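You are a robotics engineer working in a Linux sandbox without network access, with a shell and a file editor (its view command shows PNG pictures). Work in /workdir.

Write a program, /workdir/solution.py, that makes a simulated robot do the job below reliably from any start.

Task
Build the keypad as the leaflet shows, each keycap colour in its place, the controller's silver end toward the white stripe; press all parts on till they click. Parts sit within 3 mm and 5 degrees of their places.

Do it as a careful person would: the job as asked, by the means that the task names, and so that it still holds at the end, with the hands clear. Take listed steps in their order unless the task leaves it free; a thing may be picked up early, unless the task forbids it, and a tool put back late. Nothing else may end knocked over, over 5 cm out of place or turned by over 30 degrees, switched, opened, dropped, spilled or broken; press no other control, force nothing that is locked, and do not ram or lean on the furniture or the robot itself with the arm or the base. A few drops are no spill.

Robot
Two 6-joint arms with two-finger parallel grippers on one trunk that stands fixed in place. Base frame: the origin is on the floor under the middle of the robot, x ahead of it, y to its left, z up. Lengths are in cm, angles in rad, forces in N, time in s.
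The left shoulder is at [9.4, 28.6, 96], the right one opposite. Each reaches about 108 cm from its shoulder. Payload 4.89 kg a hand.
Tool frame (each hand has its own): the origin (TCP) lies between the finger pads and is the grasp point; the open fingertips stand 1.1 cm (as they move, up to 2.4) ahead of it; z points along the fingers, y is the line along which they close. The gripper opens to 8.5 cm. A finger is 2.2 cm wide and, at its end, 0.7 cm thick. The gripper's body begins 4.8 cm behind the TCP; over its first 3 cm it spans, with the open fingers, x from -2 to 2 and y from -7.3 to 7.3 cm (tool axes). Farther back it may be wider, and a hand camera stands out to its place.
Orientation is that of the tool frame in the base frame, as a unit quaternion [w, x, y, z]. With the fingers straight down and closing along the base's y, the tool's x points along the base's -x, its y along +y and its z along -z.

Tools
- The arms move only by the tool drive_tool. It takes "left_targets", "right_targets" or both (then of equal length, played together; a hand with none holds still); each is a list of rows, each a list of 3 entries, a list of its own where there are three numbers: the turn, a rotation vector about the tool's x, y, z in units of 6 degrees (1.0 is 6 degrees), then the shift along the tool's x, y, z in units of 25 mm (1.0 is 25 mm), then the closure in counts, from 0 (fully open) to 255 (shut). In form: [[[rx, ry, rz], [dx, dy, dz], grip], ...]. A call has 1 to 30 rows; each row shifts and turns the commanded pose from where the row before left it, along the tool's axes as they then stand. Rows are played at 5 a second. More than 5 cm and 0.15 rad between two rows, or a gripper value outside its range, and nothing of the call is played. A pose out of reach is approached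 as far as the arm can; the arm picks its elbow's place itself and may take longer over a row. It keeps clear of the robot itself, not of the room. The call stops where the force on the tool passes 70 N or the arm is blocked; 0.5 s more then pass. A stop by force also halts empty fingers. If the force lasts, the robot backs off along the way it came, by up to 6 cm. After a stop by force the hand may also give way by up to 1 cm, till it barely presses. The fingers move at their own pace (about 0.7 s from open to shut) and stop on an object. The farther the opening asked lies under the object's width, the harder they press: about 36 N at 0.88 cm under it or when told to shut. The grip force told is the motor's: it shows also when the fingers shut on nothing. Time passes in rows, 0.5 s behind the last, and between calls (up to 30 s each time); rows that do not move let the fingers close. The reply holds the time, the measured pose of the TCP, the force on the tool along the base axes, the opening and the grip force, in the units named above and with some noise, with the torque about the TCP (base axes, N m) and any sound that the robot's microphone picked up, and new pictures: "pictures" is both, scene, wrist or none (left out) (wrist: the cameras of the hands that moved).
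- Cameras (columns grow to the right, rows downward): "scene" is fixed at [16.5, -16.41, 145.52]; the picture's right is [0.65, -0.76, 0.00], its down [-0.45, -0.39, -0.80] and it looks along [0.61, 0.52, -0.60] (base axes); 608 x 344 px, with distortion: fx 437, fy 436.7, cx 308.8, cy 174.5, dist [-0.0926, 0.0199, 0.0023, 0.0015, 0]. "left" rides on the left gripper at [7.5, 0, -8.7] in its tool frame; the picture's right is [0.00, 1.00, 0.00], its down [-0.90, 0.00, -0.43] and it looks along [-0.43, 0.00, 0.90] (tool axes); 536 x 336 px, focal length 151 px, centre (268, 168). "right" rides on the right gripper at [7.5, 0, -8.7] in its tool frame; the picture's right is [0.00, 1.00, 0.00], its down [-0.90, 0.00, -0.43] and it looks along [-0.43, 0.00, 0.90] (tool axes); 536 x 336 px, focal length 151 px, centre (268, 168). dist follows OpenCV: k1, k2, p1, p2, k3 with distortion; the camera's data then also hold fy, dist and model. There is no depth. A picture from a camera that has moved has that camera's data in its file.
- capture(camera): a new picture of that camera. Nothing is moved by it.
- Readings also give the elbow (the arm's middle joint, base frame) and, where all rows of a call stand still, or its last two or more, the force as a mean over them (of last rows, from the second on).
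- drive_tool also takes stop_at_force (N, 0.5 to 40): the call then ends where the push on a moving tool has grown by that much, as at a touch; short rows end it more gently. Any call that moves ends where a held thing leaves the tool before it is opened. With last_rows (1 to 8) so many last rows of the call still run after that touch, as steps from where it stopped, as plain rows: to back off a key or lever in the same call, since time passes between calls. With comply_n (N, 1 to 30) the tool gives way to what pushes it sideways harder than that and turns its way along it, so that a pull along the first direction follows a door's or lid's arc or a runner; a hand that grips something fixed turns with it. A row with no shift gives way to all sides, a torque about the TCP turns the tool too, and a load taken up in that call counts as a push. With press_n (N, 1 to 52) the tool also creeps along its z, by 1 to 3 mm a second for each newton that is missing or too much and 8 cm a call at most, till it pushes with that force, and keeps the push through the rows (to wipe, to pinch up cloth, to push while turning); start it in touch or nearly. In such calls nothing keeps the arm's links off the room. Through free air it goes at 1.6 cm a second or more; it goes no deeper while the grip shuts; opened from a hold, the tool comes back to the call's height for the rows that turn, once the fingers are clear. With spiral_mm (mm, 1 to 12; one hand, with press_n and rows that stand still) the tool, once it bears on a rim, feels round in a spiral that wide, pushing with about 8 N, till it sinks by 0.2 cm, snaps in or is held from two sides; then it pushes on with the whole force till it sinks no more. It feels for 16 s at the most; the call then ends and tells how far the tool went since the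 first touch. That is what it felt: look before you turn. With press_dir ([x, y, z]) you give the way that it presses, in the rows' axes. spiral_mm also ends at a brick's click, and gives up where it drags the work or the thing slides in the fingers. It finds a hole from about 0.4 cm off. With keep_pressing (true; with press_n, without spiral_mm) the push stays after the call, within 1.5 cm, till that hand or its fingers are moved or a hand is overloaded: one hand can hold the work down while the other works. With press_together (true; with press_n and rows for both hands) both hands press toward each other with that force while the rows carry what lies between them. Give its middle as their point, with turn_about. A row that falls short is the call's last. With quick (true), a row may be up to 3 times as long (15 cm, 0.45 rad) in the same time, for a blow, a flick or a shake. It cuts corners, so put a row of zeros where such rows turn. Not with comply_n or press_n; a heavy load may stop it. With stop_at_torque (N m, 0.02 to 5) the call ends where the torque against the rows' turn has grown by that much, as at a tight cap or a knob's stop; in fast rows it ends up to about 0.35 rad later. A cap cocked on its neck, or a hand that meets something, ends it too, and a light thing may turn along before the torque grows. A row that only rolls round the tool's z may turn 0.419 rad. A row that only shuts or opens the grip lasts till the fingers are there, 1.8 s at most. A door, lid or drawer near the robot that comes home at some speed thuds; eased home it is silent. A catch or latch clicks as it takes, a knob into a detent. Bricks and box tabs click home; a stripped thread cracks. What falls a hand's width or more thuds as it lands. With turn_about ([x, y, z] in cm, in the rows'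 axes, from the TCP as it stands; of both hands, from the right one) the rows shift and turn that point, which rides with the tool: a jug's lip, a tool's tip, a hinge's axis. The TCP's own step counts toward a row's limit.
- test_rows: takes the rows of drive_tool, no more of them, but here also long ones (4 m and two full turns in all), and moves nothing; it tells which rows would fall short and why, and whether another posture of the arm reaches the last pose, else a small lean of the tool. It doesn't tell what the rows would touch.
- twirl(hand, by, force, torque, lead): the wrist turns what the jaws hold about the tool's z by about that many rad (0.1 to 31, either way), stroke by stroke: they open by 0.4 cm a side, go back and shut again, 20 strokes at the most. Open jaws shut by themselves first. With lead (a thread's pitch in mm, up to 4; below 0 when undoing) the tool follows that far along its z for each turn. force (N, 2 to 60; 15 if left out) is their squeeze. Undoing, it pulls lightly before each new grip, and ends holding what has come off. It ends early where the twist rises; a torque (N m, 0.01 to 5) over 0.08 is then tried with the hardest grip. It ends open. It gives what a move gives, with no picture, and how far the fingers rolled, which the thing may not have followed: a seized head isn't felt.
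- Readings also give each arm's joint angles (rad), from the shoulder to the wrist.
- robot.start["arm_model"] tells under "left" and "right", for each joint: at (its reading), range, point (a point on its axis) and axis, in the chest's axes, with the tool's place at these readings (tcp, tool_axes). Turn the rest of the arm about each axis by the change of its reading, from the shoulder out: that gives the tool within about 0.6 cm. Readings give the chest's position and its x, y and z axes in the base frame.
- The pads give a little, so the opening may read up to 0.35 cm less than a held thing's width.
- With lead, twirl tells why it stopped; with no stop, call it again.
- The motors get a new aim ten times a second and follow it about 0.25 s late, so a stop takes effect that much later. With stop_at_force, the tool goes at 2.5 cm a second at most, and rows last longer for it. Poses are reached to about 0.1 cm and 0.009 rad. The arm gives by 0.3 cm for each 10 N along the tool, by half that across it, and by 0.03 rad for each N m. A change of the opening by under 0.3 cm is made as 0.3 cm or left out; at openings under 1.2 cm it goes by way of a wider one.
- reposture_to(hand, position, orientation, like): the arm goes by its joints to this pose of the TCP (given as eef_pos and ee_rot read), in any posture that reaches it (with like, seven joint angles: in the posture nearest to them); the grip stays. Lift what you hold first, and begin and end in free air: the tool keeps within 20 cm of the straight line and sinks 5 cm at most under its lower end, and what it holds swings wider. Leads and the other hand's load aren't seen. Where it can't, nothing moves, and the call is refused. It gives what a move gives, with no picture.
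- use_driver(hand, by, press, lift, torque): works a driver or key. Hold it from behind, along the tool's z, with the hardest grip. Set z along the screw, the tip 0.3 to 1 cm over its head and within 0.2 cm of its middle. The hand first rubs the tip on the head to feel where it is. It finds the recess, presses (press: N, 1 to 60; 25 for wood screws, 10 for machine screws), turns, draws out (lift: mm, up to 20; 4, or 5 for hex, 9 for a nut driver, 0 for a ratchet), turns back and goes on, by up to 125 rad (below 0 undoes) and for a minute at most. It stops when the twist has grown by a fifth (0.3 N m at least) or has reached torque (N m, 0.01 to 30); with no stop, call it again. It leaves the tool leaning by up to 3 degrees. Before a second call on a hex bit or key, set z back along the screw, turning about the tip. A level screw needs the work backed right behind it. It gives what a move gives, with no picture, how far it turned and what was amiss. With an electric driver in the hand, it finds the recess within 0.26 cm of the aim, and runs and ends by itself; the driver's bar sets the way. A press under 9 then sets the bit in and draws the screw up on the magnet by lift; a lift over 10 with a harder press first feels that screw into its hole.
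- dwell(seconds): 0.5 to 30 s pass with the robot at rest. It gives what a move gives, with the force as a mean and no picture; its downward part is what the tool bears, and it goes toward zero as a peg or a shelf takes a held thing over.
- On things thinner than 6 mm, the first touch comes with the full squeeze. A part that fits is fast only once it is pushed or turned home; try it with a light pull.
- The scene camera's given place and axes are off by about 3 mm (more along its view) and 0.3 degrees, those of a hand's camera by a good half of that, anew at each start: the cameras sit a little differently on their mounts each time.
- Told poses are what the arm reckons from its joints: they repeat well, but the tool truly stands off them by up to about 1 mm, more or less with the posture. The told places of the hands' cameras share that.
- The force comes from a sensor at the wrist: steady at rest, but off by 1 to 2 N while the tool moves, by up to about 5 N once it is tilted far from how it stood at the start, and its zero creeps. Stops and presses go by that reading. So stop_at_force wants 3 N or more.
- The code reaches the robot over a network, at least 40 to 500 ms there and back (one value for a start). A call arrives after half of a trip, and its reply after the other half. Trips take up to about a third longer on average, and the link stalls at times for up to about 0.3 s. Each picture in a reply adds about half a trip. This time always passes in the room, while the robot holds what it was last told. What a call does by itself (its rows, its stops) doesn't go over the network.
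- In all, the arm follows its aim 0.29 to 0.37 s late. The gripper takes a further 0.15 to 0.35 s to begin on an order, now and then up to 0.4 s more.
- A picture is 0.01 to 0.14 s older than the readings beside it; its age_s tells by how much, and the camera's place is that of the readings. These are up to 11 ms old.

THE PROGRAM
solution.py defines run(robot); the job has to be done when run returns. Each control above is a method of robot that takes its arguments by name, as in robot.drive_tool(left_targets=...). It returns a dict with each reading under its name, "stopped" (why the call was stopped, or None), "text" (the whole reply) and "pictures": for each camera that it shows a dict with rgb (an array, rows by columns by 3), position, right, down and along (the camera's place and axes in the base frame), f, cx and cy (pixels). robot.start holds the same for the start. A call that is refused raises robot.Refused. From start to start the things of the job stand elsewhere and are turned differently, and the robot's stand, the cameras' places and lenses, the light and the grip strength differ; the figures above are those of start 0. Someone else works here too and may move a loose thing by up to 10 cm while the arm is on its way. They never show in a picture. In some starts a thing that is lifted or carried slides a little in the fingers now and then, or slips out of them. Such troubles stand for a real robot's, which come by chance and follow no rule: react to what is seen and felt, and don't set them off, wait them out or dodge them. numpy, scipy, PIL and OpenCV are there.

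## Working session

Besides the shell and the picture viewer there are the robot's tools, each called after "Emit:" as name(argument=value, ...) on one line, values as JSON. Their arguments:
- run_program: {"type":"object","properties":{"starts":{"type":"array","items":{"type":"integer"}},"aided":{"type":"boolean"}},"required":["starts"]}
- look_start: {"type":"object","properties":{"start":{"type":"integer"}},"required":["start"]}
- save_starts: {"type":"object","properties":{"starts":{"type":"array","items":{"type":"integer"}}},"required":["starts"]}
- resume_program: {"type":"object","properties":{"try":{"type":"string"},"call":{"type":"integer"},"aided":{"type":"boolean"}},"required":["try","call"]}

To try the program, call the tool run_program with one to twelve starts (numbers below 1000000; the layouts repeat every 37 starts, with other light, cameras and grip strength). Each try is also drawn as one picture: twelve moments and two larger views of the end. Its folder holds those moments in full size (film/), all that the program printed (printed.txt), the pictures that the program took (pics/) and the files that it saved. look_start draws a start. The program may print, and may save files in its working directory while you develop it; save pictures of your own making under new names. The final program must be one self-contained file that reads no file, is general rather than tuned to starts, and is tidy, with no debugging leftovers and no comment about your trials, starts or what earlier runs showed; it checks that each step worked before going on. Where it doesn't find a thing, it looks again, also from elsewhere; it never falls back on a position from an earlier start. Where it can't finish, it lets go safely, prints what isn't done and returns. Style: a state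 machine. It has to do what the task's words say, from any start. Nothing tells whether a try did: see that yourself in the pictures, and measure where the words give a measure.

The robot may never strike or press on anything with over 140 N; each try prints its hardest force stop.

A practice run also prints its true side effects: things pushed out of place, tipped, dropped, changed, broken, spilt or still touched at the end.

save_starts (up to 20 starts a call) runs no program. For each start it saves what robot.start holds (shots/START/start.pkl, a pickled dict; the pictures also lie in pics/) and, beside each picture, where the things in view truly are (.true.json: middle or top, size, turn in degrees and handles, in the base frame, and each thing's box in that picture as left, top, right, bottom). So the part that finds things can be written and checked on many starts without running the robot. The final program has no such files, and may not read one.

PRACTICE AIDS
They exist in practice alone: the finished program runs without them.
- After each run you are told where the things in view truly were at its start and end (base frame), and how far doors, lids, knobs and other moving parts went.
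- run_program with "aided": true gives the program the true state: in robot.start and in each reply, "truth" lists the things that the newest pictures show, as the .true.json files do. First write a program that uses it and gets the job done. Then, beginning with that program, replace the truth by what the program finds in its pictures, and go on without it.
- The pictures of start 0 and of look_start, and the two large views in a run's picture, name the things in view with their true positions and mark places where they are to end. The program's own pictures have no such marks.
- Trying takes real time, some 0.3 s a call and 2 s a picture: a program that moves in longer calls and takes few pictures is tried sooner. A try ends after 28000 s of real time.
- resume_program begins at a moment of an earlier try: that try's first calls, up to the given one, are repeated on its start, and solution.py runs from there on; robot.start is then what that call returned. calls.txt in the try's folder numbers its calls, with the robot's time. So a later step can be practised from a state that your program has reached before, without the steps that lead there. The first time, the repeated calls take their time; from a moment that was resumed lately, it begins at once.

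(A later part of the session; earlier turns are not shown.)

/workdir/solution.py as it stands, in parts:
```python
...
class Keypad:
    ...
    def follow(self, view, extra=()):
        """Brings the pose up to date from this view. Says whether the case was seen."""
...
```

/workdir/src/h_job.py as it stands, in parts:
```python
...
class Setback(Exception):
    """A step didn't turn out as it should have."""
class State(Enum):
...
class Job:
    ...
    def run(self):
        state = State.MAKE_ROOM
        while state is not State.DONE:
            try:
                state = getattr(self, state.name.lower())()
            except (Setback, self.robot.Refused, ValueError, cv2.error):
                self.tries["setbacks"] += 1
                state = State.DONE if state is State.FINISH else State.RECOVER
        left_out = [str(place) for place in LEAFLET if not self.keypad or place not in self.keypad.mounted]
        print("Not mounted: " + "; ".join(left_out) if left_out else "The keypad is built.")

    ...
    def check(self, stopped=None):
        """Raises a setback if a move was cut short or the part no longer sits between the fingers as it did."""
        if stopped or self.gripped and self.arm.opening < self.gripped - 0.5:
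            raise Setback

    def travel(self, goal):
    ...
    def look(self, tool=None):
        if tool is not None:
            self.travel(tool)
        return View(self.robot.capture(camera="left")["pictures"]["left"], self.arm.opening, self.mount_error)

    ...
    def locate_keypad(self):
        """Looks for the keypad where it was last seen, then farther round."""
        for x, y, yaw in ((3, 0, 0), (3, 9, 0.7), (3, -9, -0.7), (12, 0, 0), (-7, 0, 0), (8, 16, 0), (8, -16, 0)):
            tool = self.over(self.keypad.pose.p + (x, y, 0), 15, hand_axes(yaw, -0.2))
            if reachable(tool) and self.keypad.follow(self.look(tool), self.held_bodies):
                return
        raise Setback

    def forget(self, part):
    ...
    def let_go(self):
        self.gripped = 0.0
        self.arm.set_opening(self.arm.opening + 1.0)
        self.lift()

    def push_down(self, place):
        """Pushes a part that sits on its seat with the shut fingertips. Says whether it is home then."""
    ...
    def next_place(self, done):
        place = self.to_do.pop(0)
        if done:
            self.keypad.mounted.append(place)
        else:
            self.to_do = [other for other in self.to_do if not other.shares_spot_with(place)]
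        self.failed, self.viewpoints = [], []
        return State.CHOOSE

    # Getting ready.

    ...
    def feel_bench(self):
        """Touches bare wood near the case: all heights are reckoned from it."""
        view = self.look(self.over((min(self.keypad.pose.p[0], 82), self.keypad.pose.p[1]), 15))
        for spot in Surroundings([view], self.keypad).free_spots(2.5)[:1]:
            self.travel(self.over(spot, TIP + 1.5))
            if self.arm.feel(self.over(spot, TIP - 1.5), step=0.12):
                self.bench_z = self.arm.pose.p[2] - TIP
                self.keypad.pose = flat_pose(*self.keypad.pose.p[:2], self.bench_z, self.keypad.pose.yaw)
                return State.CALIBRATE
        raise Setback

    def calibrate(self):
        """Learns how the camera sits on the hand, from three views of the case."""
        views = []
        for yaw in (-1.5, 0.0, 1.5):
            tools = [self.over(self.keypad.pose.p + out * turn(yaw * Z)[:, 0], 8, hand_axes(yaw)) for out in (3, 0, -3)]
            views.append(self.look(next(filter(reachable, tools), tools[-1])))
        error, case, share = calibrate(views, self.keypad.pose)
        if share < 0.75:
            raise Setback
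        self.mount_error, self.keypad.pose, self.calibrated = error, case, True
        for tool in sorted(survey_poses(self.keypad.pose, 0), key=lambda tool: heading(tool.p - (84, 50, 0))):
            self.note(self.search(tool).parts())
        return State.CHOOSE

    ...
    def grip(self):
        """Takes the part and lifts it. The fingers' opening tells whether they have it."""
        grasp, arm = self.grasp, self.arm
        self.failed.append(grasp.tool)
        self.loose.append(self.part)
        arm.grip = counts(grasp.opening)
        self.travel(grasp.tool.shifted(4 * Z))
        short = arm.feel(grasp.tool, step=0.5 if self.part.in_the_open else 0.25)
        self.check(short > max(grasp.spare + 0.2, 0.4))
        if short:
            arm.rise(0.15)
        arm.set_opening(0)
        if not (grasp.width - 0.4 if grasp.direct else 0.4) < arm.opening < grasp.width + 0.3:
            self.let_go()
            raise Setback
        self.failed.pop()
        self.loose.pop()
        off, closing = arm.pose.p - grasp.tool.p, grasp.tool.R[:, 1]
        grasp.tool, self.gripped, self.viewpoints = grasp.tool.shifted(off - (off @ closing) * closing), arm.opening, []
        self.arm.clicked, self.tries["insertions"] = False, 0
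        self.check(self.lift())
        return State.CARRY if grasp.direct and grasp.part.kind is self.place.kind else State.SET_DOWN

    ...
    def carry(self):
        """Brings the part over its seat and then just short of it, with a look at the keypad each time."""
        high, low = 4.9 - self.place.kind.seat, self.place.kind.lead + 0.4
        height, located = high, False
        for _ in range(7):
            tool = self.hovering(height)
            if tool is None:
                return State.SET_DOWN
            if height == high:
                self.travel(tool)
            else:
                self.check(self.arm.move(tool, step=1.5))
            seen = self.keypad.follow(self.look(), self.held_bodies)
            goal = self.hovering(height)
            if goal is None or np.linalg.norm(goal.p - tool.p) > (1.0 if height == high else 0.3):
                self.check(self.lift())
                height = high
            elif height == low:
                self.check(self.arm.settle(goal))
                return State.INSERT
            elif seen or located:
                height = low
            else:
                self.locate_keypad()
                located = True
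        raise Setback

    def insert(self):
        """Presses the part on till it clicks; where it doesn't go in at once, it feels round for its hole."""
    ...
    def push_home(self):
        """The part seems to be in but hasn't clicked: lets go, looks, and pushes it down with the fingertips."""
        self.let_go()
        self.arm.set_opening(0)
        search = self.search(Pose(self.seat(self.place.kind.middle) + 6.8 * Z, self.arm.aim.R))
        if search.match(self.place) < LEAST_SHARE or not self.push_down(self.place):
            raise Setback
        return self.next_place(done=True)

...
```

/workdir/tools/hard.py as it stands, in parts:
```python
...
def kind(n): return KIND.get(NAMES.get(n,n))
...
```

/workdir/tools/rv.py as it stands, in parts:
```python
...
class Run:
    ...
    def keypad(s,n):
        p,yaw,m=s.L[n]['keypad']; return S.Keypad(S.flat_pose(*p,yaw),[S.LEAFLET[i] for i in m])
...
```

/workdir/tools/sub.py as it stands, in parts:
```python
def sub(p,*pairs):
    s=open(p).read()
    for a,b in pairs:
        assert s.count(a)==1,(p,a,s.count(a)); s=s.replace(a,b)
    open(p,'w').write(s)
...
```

Emit:
run_program(starts=[92,93,94,95,96,97], aided=true)

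```text
start 92: the program ran to its end; ended at 732 s after 439 calls; force stops 0; side effects: none; picture: runs/026_start92/film.png
truly, at the start (base frame, cm): keypad case middle [86.2, 33.9, 75.7], turned 1.0 degrees; controller board middle [83.8, 43.7, 74.6], turned 84.0 degrees; keypad screen middle [89.3, 49.6, 75.0], turned 42.0 degrees; key switch middle [73.4, 70.2, 74.9], turned 139.0 degrees; red keycap middle [71.8, 40.6, 74.6], turned 160.0 degrees; key switch middle [99.3, 55.8, 74.9], turned -133.0 degrees; orange keycap middle [95.9, 25.4, 74.6], turned 108.0 degrees; key switch middle [92.7, 55.6, 74.9], turned -107.0 degrees; yellow keycap middle [68.2, 33.7, 74.6], turned 140.0 degrees; key switch middle [65.8, 38.5, 74.9], turned 53.0 degrees; green keycap middle [74.1, 36.4, 74.6], turned -178.0 degrees; key switch middle [65.0, 57.2, 74.9], turned 14.0 degrees; white keycap middle [64.9, 22.7, 74.6], turned -85.0 degrees; key switch middle [96.6, 45.3, 74.9], turned -30.0 degrees; pink keycap middle [66.6, 16.7, 74.6], turned -61.0 degrees; key switch middle [88.5, 55.4, 74.9], turned -143.0 degrees
truly, at the end (base frame, cm): keypad case middle [86.3, 33.9, 75.7], turned 1.0 degrees; keypad screen middle [86.3, 33.9, 77.0], turned 1.0 degrees; red keycap middle [82.9, 37.7, 77.3], turned -179.0 degrees; orange keycap middle [85.1, 37.7, 77.3], turned 1.0 degrees; yellow keycap middle [87.3, 37.7, 77.3], turned 90.0 degrees; green keycap middle [89.5, 37.8, 77.3], turned -180.0 degrees; white keycap middle [83.0, 30.1, 77.3], turned -89.0 degrees; pink keycap middle [85.2, 30.1, 77.3], turned -90.0 degrees; purple keycap middle [87.4, 30.1, 77.3], turned -179.0 degrees; blue keycap middle [89.6, 30.2, 77.3], turned -89.0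 degrees; brass knob middle [91.2, 34.0, 77.1], turned 38.0 degrees; brass knob middle [81.4, 33.9, 77.1], turned 13.0 degrees; switch holder middle [74.5, 53.7, 74.7], turned -90.0 degrees; teal kit box left front ear middle [67.4, -34.7, 74.1], turned to -0.0 degrees (shut 90.0, open 0.0); teal kit box left side middle [67.4, -23.9, 74.1], turned to 0.0 degrees (shut 90.0, open 0.0); teal kit box left back ear middle [67.4, -13.2, 74.1], turned to 0.0 degrees (shut 90.0, open 0.0)
truly, parts that move: teal kit box left front ear turns from 90 (shut) to 0 (open) degrees: -0 at the start, -0 to -0 on the way, -0 at the end; teal kit box left side turns from 90 (shut) to 0 (open) degrees: 0 at the start, 0 to 0 on the way, 0 at the end; teal kit box left back ear turns from 90 (shut) to 0 (open) degrees: 0 at the start, 0 to 0 on the way, 0 at the end
The keypad is built.
calls 439 cpu 45 {'set_down': 2, 'carry!': 1, 'push_home': 1}

start 93: the program ran to its end; ended at 651 s after 384 calls; force stops 0; side effects: none; picture: runs/026_start93/film.png
truly, at the start (base frame, cm): keypad case middle [78.6, 37.9, 75.7], turned 166.0 degrees; controller board middle [68.2, 19.3, 74.6], turned -44.0 degrees; keypad screen middle [95.1, 44.6, 75.0], turned -43.0 degrees; key switch middle [67.3, 41.9, 74.9], turned -71.0 degrees; red keycap middle [85.2, 16.6, 74.6], turned -44.0 degrees; key switch middle [67.4, 36.5, 74.9], turned 151.0 degrees; orange keycap middle [73.7, 28.0, 74.6], turned 180.0 degrees; key switch middle [83.4, 54.0, 74.9], turned 9.0 degrees; yellow keycap middle [76.8, 19.8, 74.6], turned -122.0 degrees; key switch middle [84.6, 59.6, 74.9], turned 24.0 degrees; green keycap middle [62.3, 47.7, 74.6], turned -127.0 degrees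; key switch middle [76.0, 65.0, 74.9], turned -52.0 degrees; white keycap middle [73.1, 15.8, 74.6], turned -150.0 degrees; key switch middle [90.8, 56.6, 74.9], turned 35.0 degrees; pink keycap middle [83.2, 48.9, 74.6], turned -124.0 degrees; key switch middle [66.0, 50.2, 74.9], turned 12.0 degrees
truly, at the end (base frame, cm): keypad case middle [78.7, 37.5, 75.7], turned 165.0 degrees; keypad screen middle [78.7, 37.5, 77.0], turned -15.0 degrees; red keycap middle [80.9, 33.0, 77.3], turned -15.0 degrees; orange keycap middle [78.7, 33.6, 77.3], turned 165.0 degrees; yellow keycap middle [76.6, 34.1, 77.3], turned -105.0 degrees; green keycap middle [74.5, 34.7, 77.3], turned -105.0 degrees; white keycap middle [82.8, 40.4, 77.3], turned 165.0 degrees; pink keycap middle [80.7, 40.9, 77.3], turned -105.0 degrees; purple keycap middle [78.6, 41.5, 77.3], turned 75.0 degrees; blue keycap middle [76.4, 42.1, 77.3], turned 76.0 degrees; brass knob middle [83.4, 36.3, 77.1], turned -39.0 degrees; brass knob middle [73.9, 38.8, 77.1], turned -179.0 degrees; switch holder middle [74.5, 53.7, 74.7], turned -90.0 degrees; teal kit box left front ear middle [67.4, -34.7, 74.1], turned to -0.0 degrees (shut 90.0, open 0.0); teal kit box left side middle [67.4, -23.9, 74.1], turned to 0.0 degrees (shut 90.0, open 0.0); teal kit box left back ear middle [67.4, -13.2, 74.1], turned to 0.0 degrees (shut 90.0, open 0.0)
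truly, parts that move: teal kit box left front ear turns from 90 (shut) to 0 (open) degrees: -0 at the start, -0 to -0 on the way, -0 at the end; teal kit box left side turns from 90 (shut) to 0 (open) degrees: 0 at the start, 0 to 0 on the way, 0 at the end; teal kit box left back ear turns from 90 (shut) to 0 (open) degrees: 0 at the start, 0 to 0 on the way, 0 at the end
The keypad is built.
calls 384 cpu 39 {}

start 94: the program ran to its end; ended at 818 s after 418 calls; force stops 0; side effects: none; picture: runs/026_start94/film.png
truly, at the start (base frame, cm): keypad case middle [77.7, 33.5, 75.7], turned -8.0 degrees; controller board middle [84.5, 69.8, 74.6], turned 32.0 degrees; keypad screen middle [83.6, 63.0, 75.0], turned 84.0 degrees; key switch middle [90.9, 49.2, 74.9], turned 35.0 degrees; red keycap middle [84.9, 51.0, 74.6], turned -7.0 degrees; key switch middle [88.8, 61.8, 74.9], turned 176.0 degrees; orange keycap middle [91.0, 28.6, 74.6], turned -48.0 degrees; key switch middle [83.5, 23.9, 74.9], turned -141.0 degrees; yellow keycap middle [75.3, 23.7, 74.6], turned -164.0 degrees; key switch middle [66.4, 45.4, 74.9], turned 123.0 degrees; green keycap middle [91.7, 12.4, 74.6], turned -14.0 degrees; key switch middle [67.4, 53.9, 74.9], turned -164.0 degrees; white keycap middle [70.1, 16.5, 74.6], turned 170.0 degrees; key switch middle [83.1, 55.4, 74.9], turned -125.0 degrees; pink keycap middle [69.5, 24.1, 74.6], turned 125.0 degrees; key switch middle [90.2, 55.9, 74.9], turned 151.0 degrees
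truly, at the end (base frame, cm): keypad case middle [77.7, 33.2, 75.7], turned -9.0 degrees; keypad screen middle [77.7, 33.2, 77.0], turned 171.0 degrees; red keycap middle [75.1, 37.5, 77.3], turned -9.0 degrees; orange keycap middle [77.2, 37.1, 77.3], turned -99.0 degrees; yellow keycap middle [79.4, 36.8, 77.3], turned 172.0 degrees; green keycap middle [81.6, 36.5, 77.3], turned -9.0 degrees; white keycap middle [73.9, 30.0, 77.3], turned 171.0 degrees; pink keycap middle [76.1, 29.6, 77.3], turned 81.0 degrees; purple keycap middle [78.3, 29.3, 77.3], turned 171.0 degrees; blue keycap middle [80.4, 28.9, 77.3], turned 171.0 degrees; brass knob middle [72.9, 34.0, 77.1], turned 13.0 degrees; brass knob middle [82.6, 32.5, 77.1], turned 59.0 degrees; switch holder middle [74.5, 53.7, 74.7], turned -90.0 degrees; teal kit box left front ear middle [67.4, -34.7, 74.1], turned to -0.0 degrees (shut 90.0, open 0.0); teal kit box left side middle [67.4, -23.9, 74.1], turned to 0.0 degrees (shut 90.0, open 0.0); teal kit box front wall middle [79.5, -35.0, 74.1], turned to -0.0 degrees (shut 90.0, open 0.0)
truly, parts that move: teal kit box left front ear turns from 90 (shut) to 0 (open) degrees: -0 at the start, -0 to -0 on the way, -0 at the end; teal kit box left side turns from 90 (shut) to 0 (open) degrees: 0 at the start, 0 to 0 on the way, 0 at the end; teal kit box front wall turns from 90 (shut) to 0 (open) degrees: -0 at the start, -0 to -0 on the way, -0 at the end
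The keypad is built.
calls 418 cpu 53 {'carry!': 1, 'set_down': 1}

start 95: the program ran to its end; ended at 805 s after 404 calls; force stops 0; side effects: none; picture: runs/026_start95/film.png
truly, at the start (base frame, cm): keypad case middle [80.2, 35.3, 75.7], turned -84.0 degrees; controller board middle [80.3, 20.0, 74.6], turned -119.0 degrees; keypad screen middle [68.4, 34.1, 75.0], turned 167.0 degrees; key switch middle [70.1, 67.6, 74.9], turned -101.0 degrees; red keycap middle [89.5, 38.0, 74.6], turned 173.0 degrees; key switch middle [69.6, 44.0, 74.9], turned -166.0 degrees; orange keycap middle [77.3, 14.6, 74.6], turned -73.0 degrees; key switch middle [62.7, 30.9, 74.9], turned 108.0 degrees; yellow keycap middle [69.0, 21.5, 74.6], turned -62.0 degrees; key switch middle [83.6, 67.7, 74.9], turned 28.0 degrees; green keycap middle [70.3, 12.9, 74.6], turned 1.0 degrees; key switch middle [95.6, 42.7, 74.9], turned 72.0 degrees; white keycap middle [63.5, 49.5, 74.6], turned -80.0 degrees; key switch middle [79.4, 69.6, 74.9], turned -46.0 degrees; pink keycap middle [64.3, 11.6, 74.6], turned 140.0 degrees; key switch middle [91.4, 16.4, 74.9], turned -114.0 degrees
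truly, at the end (base frame, cm): keypad case middle [80.2, 35.3, 75.7], turned -84.0 degrees; keypad screen middle [80.2, 35.3, 77.0], turned 96.0 degrees; red keycap middle [83.7, 39.0, 77.3], turned 96.0 degrees; orange keycap middle [83.9, 36.8, 77.3], turned 6.0 degrees; yellow keycap middle [84.1, 34.6, 77.3], turned 6.0 degrees; green keycap middle [84.3, 32.4, 77.3], turned -84.0 degrees; white keycap middle [76.1, 38.2, 77.3], turned -174.0 degrees; pink keycap middle [76.3, 36.0, 77.3], turned 96.0 degrees; purple keycap middle [76.6, 33.8, 77.3], turned -84.0 degrees; blue keycap middle [76.8, 31.7, 77.3], turned -174.0 degrees; brass knob middle [80.7, 30.5, 77.1], turned -64.0 degrees; brass knob middle [79.7, 40.2, 77.1], turned -17.0 degrees; switch holder middle [74.5, 53.8, 74.7], turned -90.0 degrees; teal kit box left front ear middle [67.4, -34.7, 74.1], turned to -0.0 degrees (shut 90.0, open 0.0); teal kit box left side middle [67.4, -23.9, 74.1], turned to 0.0 degrees (shut 90.0, open 0.0); teal kit box left back ear middle [67.4, -13.2, 74.1], turned to 0.0 degrees (shut 90.0, open 0.0)
truly, parts that move: teal kit box left front ear turns from 90 (shut) to 0 (open) degrees: -0 at the start, -0 to -0 on the way, -0 at the end; teal kit box left side turns from 90 (shut) to 0 (open) degrees: 0 at the start, 0 to 0 on the way, 0 at the end; teal kit box left back ear turns from 90 (shut) to 0 (open) degrees: 0 at the start, 0 to 0 on the way, 0 at the end
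The keypad is built.
calls 404 cpu 54 {'carry!': 1, 'set_down': 2, 'push_home': 1}

start 96: the program ran to its end; ended at 669 s after 396 calls; force stops 0; side effects: none; picture: runs/026_start96/film.png
truly, at the start (base frame, cm): keypad case middle [79.5, 36.2, 75.7], turned -90.0 degrees; controller board middle [92.1, 25.0, 74.6], turned 100.0 degrees; keypad screen middle [90.6, 46.1, 75.0], turned 179.0 degrees; key switch middle [67.4, 59.4, 74.9], turned -114.0 degrees; red keycap middle [95.4, 17.6, 74.6], turned -131.0 degrees; key switch middle [101.0, 49.9, 74.9], turned -124.0 degrees; orange keycap middle [86.2, 15.5, 74.6], turned -45.0 degrees; key switch middle [68.5, 29.5, 74.9], turned -18.0 degrees; yellow keycap middle [66.7, 35.1, 74.6], turned 44.0 degrees; key switch middle [71.0, 33.7, 74.9], turned -86.0 degrees; green keycap middle [87.1, 24.8, 74.6], turned 179.0 degrees; key switch middle [66.9, 23.6, 74.9], turned 129.0 degrees; white keycap middle [65.7, 41.6, 74.6], turned -147.0 degrees; key switch middle [62.2, 49.5, 74.9], turned -78.0 degrees; pink keycap middle [82.3, 47.1, 74.6], turned 107.0 degrees; key switch middle [67.7, 45.9, 74.9], turned 178.0 degrees
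truly, at the end (base frame, cm): keypad case middle [79.7, 36.2, 75.7], turned -90.0 degrees; keypad screen middle [79.7, 36.2, 77.0], turned 90.0 degrees; red keycap middle [83.5, 39.5, 77.3], turned -180.0 degrees; orange keycap middle [83.5, 37.3, 77.3], turned -90.0 degrees; yellow keycap middle [83.5, 35.1, 77.3], turned 90.0 degrees; green keycap middle [83.5, 32.9, 77.3], turned 90.0 degrees; white keycap middle [75.9, 39.5, 77.3], turned -90.0 degrees; pink keycap middle [75.9, 37.3, 77.3], turned -180.0 degrees; purple keycap middle [75.9, 35.1, 77.3], turned -180.0 degrees; blue keycap middle [75.9, 32.9, 77.3], turned -89.0 degrees; brass knob middle [79.7, 41.1, 77.1], turned 158.0 degrees; brass knob middle [79.7, 31.3, 77.1], turned 89.0 degrees; switch holder middle [74.5, 53.7, 74.7], turned -90.0 degrees; teal kit box left front ear middle [67.4, -34.7, 74.1], turned to -0.0 degrees (shut 90.0, open 0.0); teal kit box left side middle [67.4, -23.9, 74.1], turned to 0.0 degrees (shut 90.0, open 0.0); teal kit box left back ear middle [67.4, -13.2, 74.1], turned to 0.0 degrees (shut 90.0, open 0.0)
truly, parts that move: teal kit box left front ear turns from 90 (shut) to 0 (open) degrees: -0 at the start, -0 to -0 on the way, -0 at the end; teal kit box left side turns from 90 (shut) to 0 (open) degrees: 0 at the start, 0 to 0 on the way, 0 at the end; teal kit box left back ear turns from 90 (shut) to 0 (open) degrees: 0 at the start, 0 to 0 on the way, 0 at the end
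The keypad is built.
calls 396 cpu 39 {'set_down': 2, 'push_home': 1}

start 97: the program ran to its end; ended at 878 s after 426 calls; force stops 0; side effects: none; picture: runs/026_start97/film.png
truly, at the start (base frame, cm): keypad case middle [80.5, 35.9, 75.7], turned 92.0 degrees; controller board middle [73.3, 68.0, 74.6], turned 30.0 degrees; keypad screen middle [64.7, 62.4, 75.0], turned -129.0 degrees; key switch middle [97.4, 37.1, 74.9], turned -111.0 degrees; red keycap middle [92.3, 24.2, 74.6], turned -110.0 degrees; key switch middle [95.3, 45.9, 74.9], turned 111.0 degrees; orange keycap middle [90.0, 35.9, 74.6], turned 28.0 degrees; key switch middle [89.3, 65.3, 74.9], turned -28.0 degrees; yellow keycap middle [72.5, 25.1, 74.6], turned -16.0 degrees; key switch middle [83.9, 24.5, 74.9], turned -18.0 degrees; green keycap middle [68.7, 17.3, 74.6], turned 24.0 degrees; key switch middle [90.0, 58.8, 74.9], turned 134.0 degrees; white keycap middle [89.5, 41.5, 74.6], turned 18.0 degrees; key switch middle [75.8, 16.4, 74.9], turned 156.0 degrees; pink keycap middle [67.2, 44.4, 74.6], turned 144.0 degrees; key switch middle [67.2, 49.9, 74.9], turned -29.0 degrees
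truly, at the end (base frame, cm): keypad case middle [80.5, 35.7, 75.7], turned 92.0 degrees; keypad screen middle [80.5, 35.7, 77.0], turned -88.0 degrees; red keycap middle [76.8, 32.3, 77.3], turned -177.0 degrees; orange keycap middle [76.7, 34.5, 77.3], turned 92.0 degrees; yellow keycap middle [76.6, 36.7, 77.3], turned -87.0 degrees; green keycap middle [76.5, 38.9, 77.3], turned 92.0 degrees; white keycap middle [84.4, 32.6, 77.3], turned 92.0 degrees; pink keycap middle [84.3, 34.8, 77.3], turned 92.0 degrees; purple keycap middle [84.2, 37.0, 77.3], turned -88.0 degrees; blue keycap middle [84.1, 39.2, 77.3], turned 2.0 degrees; brass knob middle [80.3, 40.6, 77.1], turned -30.0 degrees; brass knob middle [80.7, 30.8, 77.1], turned -110.0 degrees; switch holder middle [74.5, 53.7, 74.7], turned -90.0 degrees; teal kit box left front ear middle [67.4, -34.7, 74.1], turned to -0.0 degrees (shut 90.0, open 0.0); teal kit box left side middle [67.4, -23.9, 74.1], turned to 0.0 degrees (shut 90.0, open 0.0); teal kit box left back ear middle [67.4, -13.2, 74.1], turned to 0.0 degrees (shut 90.0, open 0.0)
truly, parts that move: teal kit box left front ear turns from 90 (shut) to 0 (open) degrees: -0 at the start, -0 to -0 on the way, -0 at the end; teal kit box left side turns from 90 (shut) to 0 (open) degrees: 0 at the start, 0 to 0 on the way, 0 at the end; teal kit box left back ear turns from 90 (shut) to 0 (open) degrees: 0 at the start, 0 to 0 on the way, 0 at the end
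The keypad is built.
calls 426 cpu 42 {'set_down': 2, 'push_home': 1}
```

```bash
cd /workdir && for s in 92 93 94 95 96 97; do echo == $s; grep -E "SKIP|inspect|push_home|SETBACK" runs/026_start$s/note.txt | cut -c1-330; done; grep -B14 -m1 "inspect>" runs/026_start97/note.txt | cut -c1-130
```

```text
== 92
SKIP ['white keycap at (-3.3, -3.8)', 'knob at (+4.9, +0.0)'] True
 212  349.0 carry SETBACK ['carry:1668', 'travel:1421', 'check:1408'] w 0.0
 315  521.1 push_home>CHOOSE 
 357  665.0 inspect>CHOOSE ['white keycap at (-3.3, -3.8)', 'knob at (+4.9, +0.0)'] matches [0.76, 0.0, 0.0, 0.84, 0.91, 0.8, 0.91, 0.0, 0.93, 0.77, 0.96, 0.91, 0.95, 0.7, 0.4, 0.79, 0.02, 0.76, 0.83, 0.78, 0.92, 0.89, 0.92, 0.92, 0.89]
 432  728.7 inspect>FINISH [] matches [0.76, 0.0, 0.0, 0.84, 0.91, 0.8, 0.91, 0.0, 0.93, 0.77, 0.96, 0.91, 0.95, 0.7, 0.4, 0.79, 0.02, 0.76, 0.83, 0.78, 0.92, 0.89, 0.92, 0.92, 0.89, 0.6, 0.87, 0.93, 0.81, 0.86, 0.89, 0.8, 0.92, 0.0, 0.92, 0.78, 0.95, 0.91, 0.88, 0.85, 0.01, 0.75, 0.74, 0.78, 0.9, 0.9, 0.93]
== 93
SKIP ['pink keycap at (-1.1, -3.8)', 'knob at (-4.9, +0.0)'] True
 308  586.1 inspect>CHOOSE ['pink keycap at (-1.1, -3.8)', 'knob at (-4.9, +0.0)'] matches [0.87, 0.87, 0.0, 0.0, 0.89, 0.93, 0.87, 0.95, 0.78, 0.94, 0.0, 0.0, 0.78, 0.74, 0.94, 0.92, 0.9, 0.93, 0.9, 0.96, 0.0, 0.91, 0.93, 0.67]
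 377  647.6 inspect>FINISH [] matches [0.87, 0.87, 0.0, 0.0, 0.89, 0.93, 0.87, 0.95, 0.78, 0.94, 0.0, 0.0, 0.78, 0.74, 0.94, 0.92, 0.9, 0.93, 0.9, 0.96, 0.0, 0.91, 0.93, 0.67, 0.58, 0.82, 0.94, 0.0, 0.88, 0.86, 0.93, 0.94, 0.89, 0.96, 0.91, 0.94, 0.92, 0.72, 0.93, 0.93, 0.89, 0.94, 0.89, 0.95, 0.0, 0.92]
== 94
SKIP ['orange keycap at (-1.1, +3.8)', 'knob at (-4.9, +0.0)'] True
  46  100.8 carry SETBACK ['carry:1670', 'check:1408'] w 0.0
 340  740.3 inspect>CHOOSE ['orange keycap at (-1.1, +3.8)', 'knob at (-4.9, +0.0)'] matches [0.52, 0.85, 0.0, 0.0, 0.86, 0.9, 0.0, 0.92, 0.9, 0.97, 0.91, 0.97, 0.95, 0.93, 0.74, 0.65, 0.76, 0.24, 0.0, 0.0, 0.79, 0.82, 0.88, 0.97]
 411  814.1 inspect>FINISH [] matches [0.52, 0.85, 0.0, 0.0, 0.86, 0.9, 0.0, 0.92, 0.9, 0.97, 0.91, 0.97, 0.95, 0.93, 0.74, 0.65, 0.76, 0.24, 0.0, 0.0, 0.79, 0.82, 0.88, 0.97, 0.86, 0.81, 0.8, 0.91, 0.54, 0.86, 0.91, 0.94, 0.0, 0.92, 0.9, 0.97, 0.9, 0.97, 0.93, 0.91, 0.82, 0.68, 0.92, 0.46, 0.9, 0.92]
== 95
SKIP ['pink keycap at (-1.1, -3.8)', 'knob at (+4.9, +0.0)'] False
 143  289.7 carry SETBACK ['carry:1668', 'travel:1421', 'check:1408'] w 0.0
 353  715.0 inspect>CHOOSE ['pink keycap at (-1.1, -3.8)', 'knob at (+4.9, +0.0)'] matches [0.0, 0.0, 0.73, 0.54, 0.86, 0.9, 0.89, 0.97, 0.82, 0.78, -0.05, -0.0, 0.69, 0.83, 0.63, 0.96, 0.92, 0.95, 0.9, 0.94, 0.89, 0.0, 0.93, 0.91]
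 389  790.2 push_home>CHOOSE 
 397  801.6 inspect>FINISH [] matches [0.0, 0.0, 0.73, 0.54, 0.86, 0.9, 0.89, 0.97, 0.82, 0.78, -0.05, -0.0, 0.69, 0.83, 0.63, 0.96, 0.92, 0.95, 0.9, 0.94, 0.89, 0.0, 0.93, 0.91, 0.84, 0.61, 0.86, 0.93, 0.91, 0.71, 0.56, 0.89, 0.92, 0.88, 0.95, 0.91, 0.95, 0.74, 0.84, 0.61, 0.95, 0.92, 0.96, 0.88, 0.94, 0.86, 0.0]
== 96
SKIP ['red keycap at (-3.3, +3.8)', 'knob at (-4.9, +0.0)'] False
 326  562.8 push_home>CHOOSE 
 334  572.9 inspect>CHOOSE ['red keycap at (-3.3, +3.8)', 'knob at (-4.9, +0.0)'] matches [0.84, 0.64, 0.82, 0.0, 0.0, 0.88, 0.91, 0.86, 0.97, 0.91, 0.95, 0.91, 0.91, 0.9, 0.9, 0.38, 0.96, 0.91, 0.96, 0.83, 0.94, 0.0, 0.0, 0.94, 0.41]
 389  666.4 inspect>FINISH [] matches [0.84, 0.64, 0.82, 0.0, 0.0, 0.88, 0.91, 0.86, 0.97, 0.91, 0.95, 0.91, 0.91, 0.9, 0.9, 0.38, 0.96, 0.91, 0.96, 0.83, 0.94, 0.0, 0.0, 0.94, 0.41, 0.75, 0.64, 0.93, 0.45, 0.61, 0.83, 0.88, 0.91, 0.86, 0.97, 0.91, 0.95, 0.92, 0.91, 0.93, 0.89, 0.41, 0.96, 0.9, 0.95, 0.92, 0.94]
== 97
SKIP ['screen at (+0.0, +0.0)', 'blue keycap at (+3.3, -3.8)'] True
 323  665.3 push_home>CHOOSE 
 331  769.2 inspect>CHOOSE ['blue keycap at (+3.3, -3.8)', 'screen at (+0.0, +0.0)'] matches [0.83, 0.81, 0.68, 0.64, 0.9, 0.0, 0.0, 0.86, 0.83, 0.3, 0.06, 0.84, 0.97, 0.92, 0.95, 0.49, 0.96, 0.87, 0.76, 0.93, 0.93, 0.94, 0.96, 0.88, 0.94, 0.96, 0.23]
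 419  873.7 inspect>FINISH [] matches [0.83, 0.81, 0.68, 0.64, 0.9, 0.0, 0.0, 0.86, 0.83, 0.3, 0.06, 0.84, 0.97, 0.92, 0.95, 0.49, 0.96, 0.87, 0.76, 0.93, 0.93, 0.94, 0.96, 0.88, 0.94, 0.96, 0.23, 0.89, 0.91, 0.95, 0.3, 0.82, 0.69, 0.63, 0.92, 0.95, 0.96, 0.91, 0.95, 0.55, 0.96, 0.92, 0.76, 0.9, 0.93, 0.94, 0.96, 0.87, 0.93]
   [330] press 36 None at [80.2  40.57 80.17] gap -0.08 snap  [] F [-10.1, -1.7, 35.0] w 0.0
 323  665.3 push_home>CHOOSE 
 331  665.3 choose>INSPECT 
   [339] press 36 None at [80.24 40.6  80.16] gap 3.87 None  [] F [-10.7, -1.7, 36.5] w 0.0
   [342] press 36 None at [80.59 30.77 80.18] gap 3.89 None  [] F [-10.2, -0.2, 34.9] w 0.0
   [345] press 36 None at [80.42 35.65 79.65] gap -0.56 None  [] F [-11.3, -0.8, 36.5] w 0.0
   [348] press 36 None at [84.24 36.94 80.15] gap -0.03 None  [] F [-7.1, -2.2, 35.0] w 0.0
   [351] press 36 None at [84.4  34.66 80.16] gap -0.02 None  [] F [-7.1, -2.1, 36.1] w 0.0
   [354] press 36 None at [84.42 32.44 80.13] gap -0.05 None  [] F [-8.1, -2.0, 35.5] w 0.0
   [357] press 36 None at [76.58 38.78 80.13] gap -0.05 None  [] F [-7.8, -2.8, 37.6] w 0.0
   [360] press 36 None at [76.71 36.63 80.15] gap -0.03 None  [] F [-7.9, -1.7, 37.4] w 0.0
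   [363] press 36 None at [76.76 34.41 80.16] gap -0.02 None  [] F [-6.4, -2.5, 37.2] w 0.0
   [366] press 36 None at [76.91 32.17 80.16] gap -0.02 None  [] F [-8.1, -1.0, 36.5] w 0.0
   [369] press 36 None at [84.14 39.12 79.25] gap -0.93 None  [] F [-12.6, -1.0, 37.4] w 0.0
 331  769.2 inspect>CHOOSE ['blue keycap at (+3.3, -3.8)', 'screen at (+0.0, +0.0)'] matches [0.83, 0.81, 0.68, 0.64, 0.9, 0.0, 0.
```

```bash
cd /workdir && python - <<'E'
import sys; sys.path.insert(0,'tools')
from sub import *
sub('/workdir/src/h_job.py',
('''            except (Setback, self.robot.Refused, ValueError, cv2.error):
''','''            except (Setback, self.robot.Refused, ValueError, cv2.error) as setback:
                print(f"{state.name}: {setback}")
'''),
('''        """Raises a setback if a move was cut short or the part no longer sits between the fingers as it did."""
        if stopped or self.gripped and self.arm.opening < self.gripped - 0.5:
            raise Setback
''','''        """Raises a setback if the part no longer sits between the fingers as it did, or a move was cut short."""
        if self.gripped and self.arm.opening < self.gripped - 0.5:
            raise Setback(f"the {self.grasp.part.kind.name} slipped")
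        if stopped:
            raise Setback("the hand stopped short")
'''),
('''self.keypad.follow(self.look(tool), self.held_bodies):
                return
        raise Setback
''','''self.keypad.follow(self.look(tool), self.held_bodies):
                return
        raise Setback("the keypad is not in sight")
'''),
('''                return State.CALIBRATE
        raise Setback
''','''                return State.CALIBRATE
        raise Setback("the bench was not felt")
'''),
('''        if share < 0.75:
            raise Setback
''','''        if share < 0.75:
            raise Setback("the views of the case disagree")
'''),
('''            self.let_go()
            raise Setback
''','''            self.let_go()
            raise Setback(f"the fingers missed the {grasp.part.kind.name}")
'''),
('''                    return State.CHOOSE
        raise Setback
''','''                    return State.CHOOSE
        raise Setback("no free spot is in sight")
'''),
('''                located = True
        raise Setback
''','''                located = True
        raise Setback(f"the {self.place} could not be lined up")
'''),
('''not self.push_down(self.place):
            raise Setback
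''','''not self.push_down(self.place):
            raise Setback(f"the {self.place} is not home")
'''))
E
grep -n "raise Setback$" src/*.py; python tools/mk.py; awk 'length>120' solution.py; python -m pyflakes solution.py 2>&1 | head; cp -r src src_027; cp solution.py final_027.py; python -c "print([(n,n%37) for n in range(2000,2012)])"
```

```text
python3.13: No module named pyflakes
[(2000, 2), (2001, 3), (2002, 4), (2003, 5), (2004, 6), (2005, 7), (2006, 8), (2007, 9), (2008, 10), (2009, 11), (2010, 12), (2011, 13)]
```

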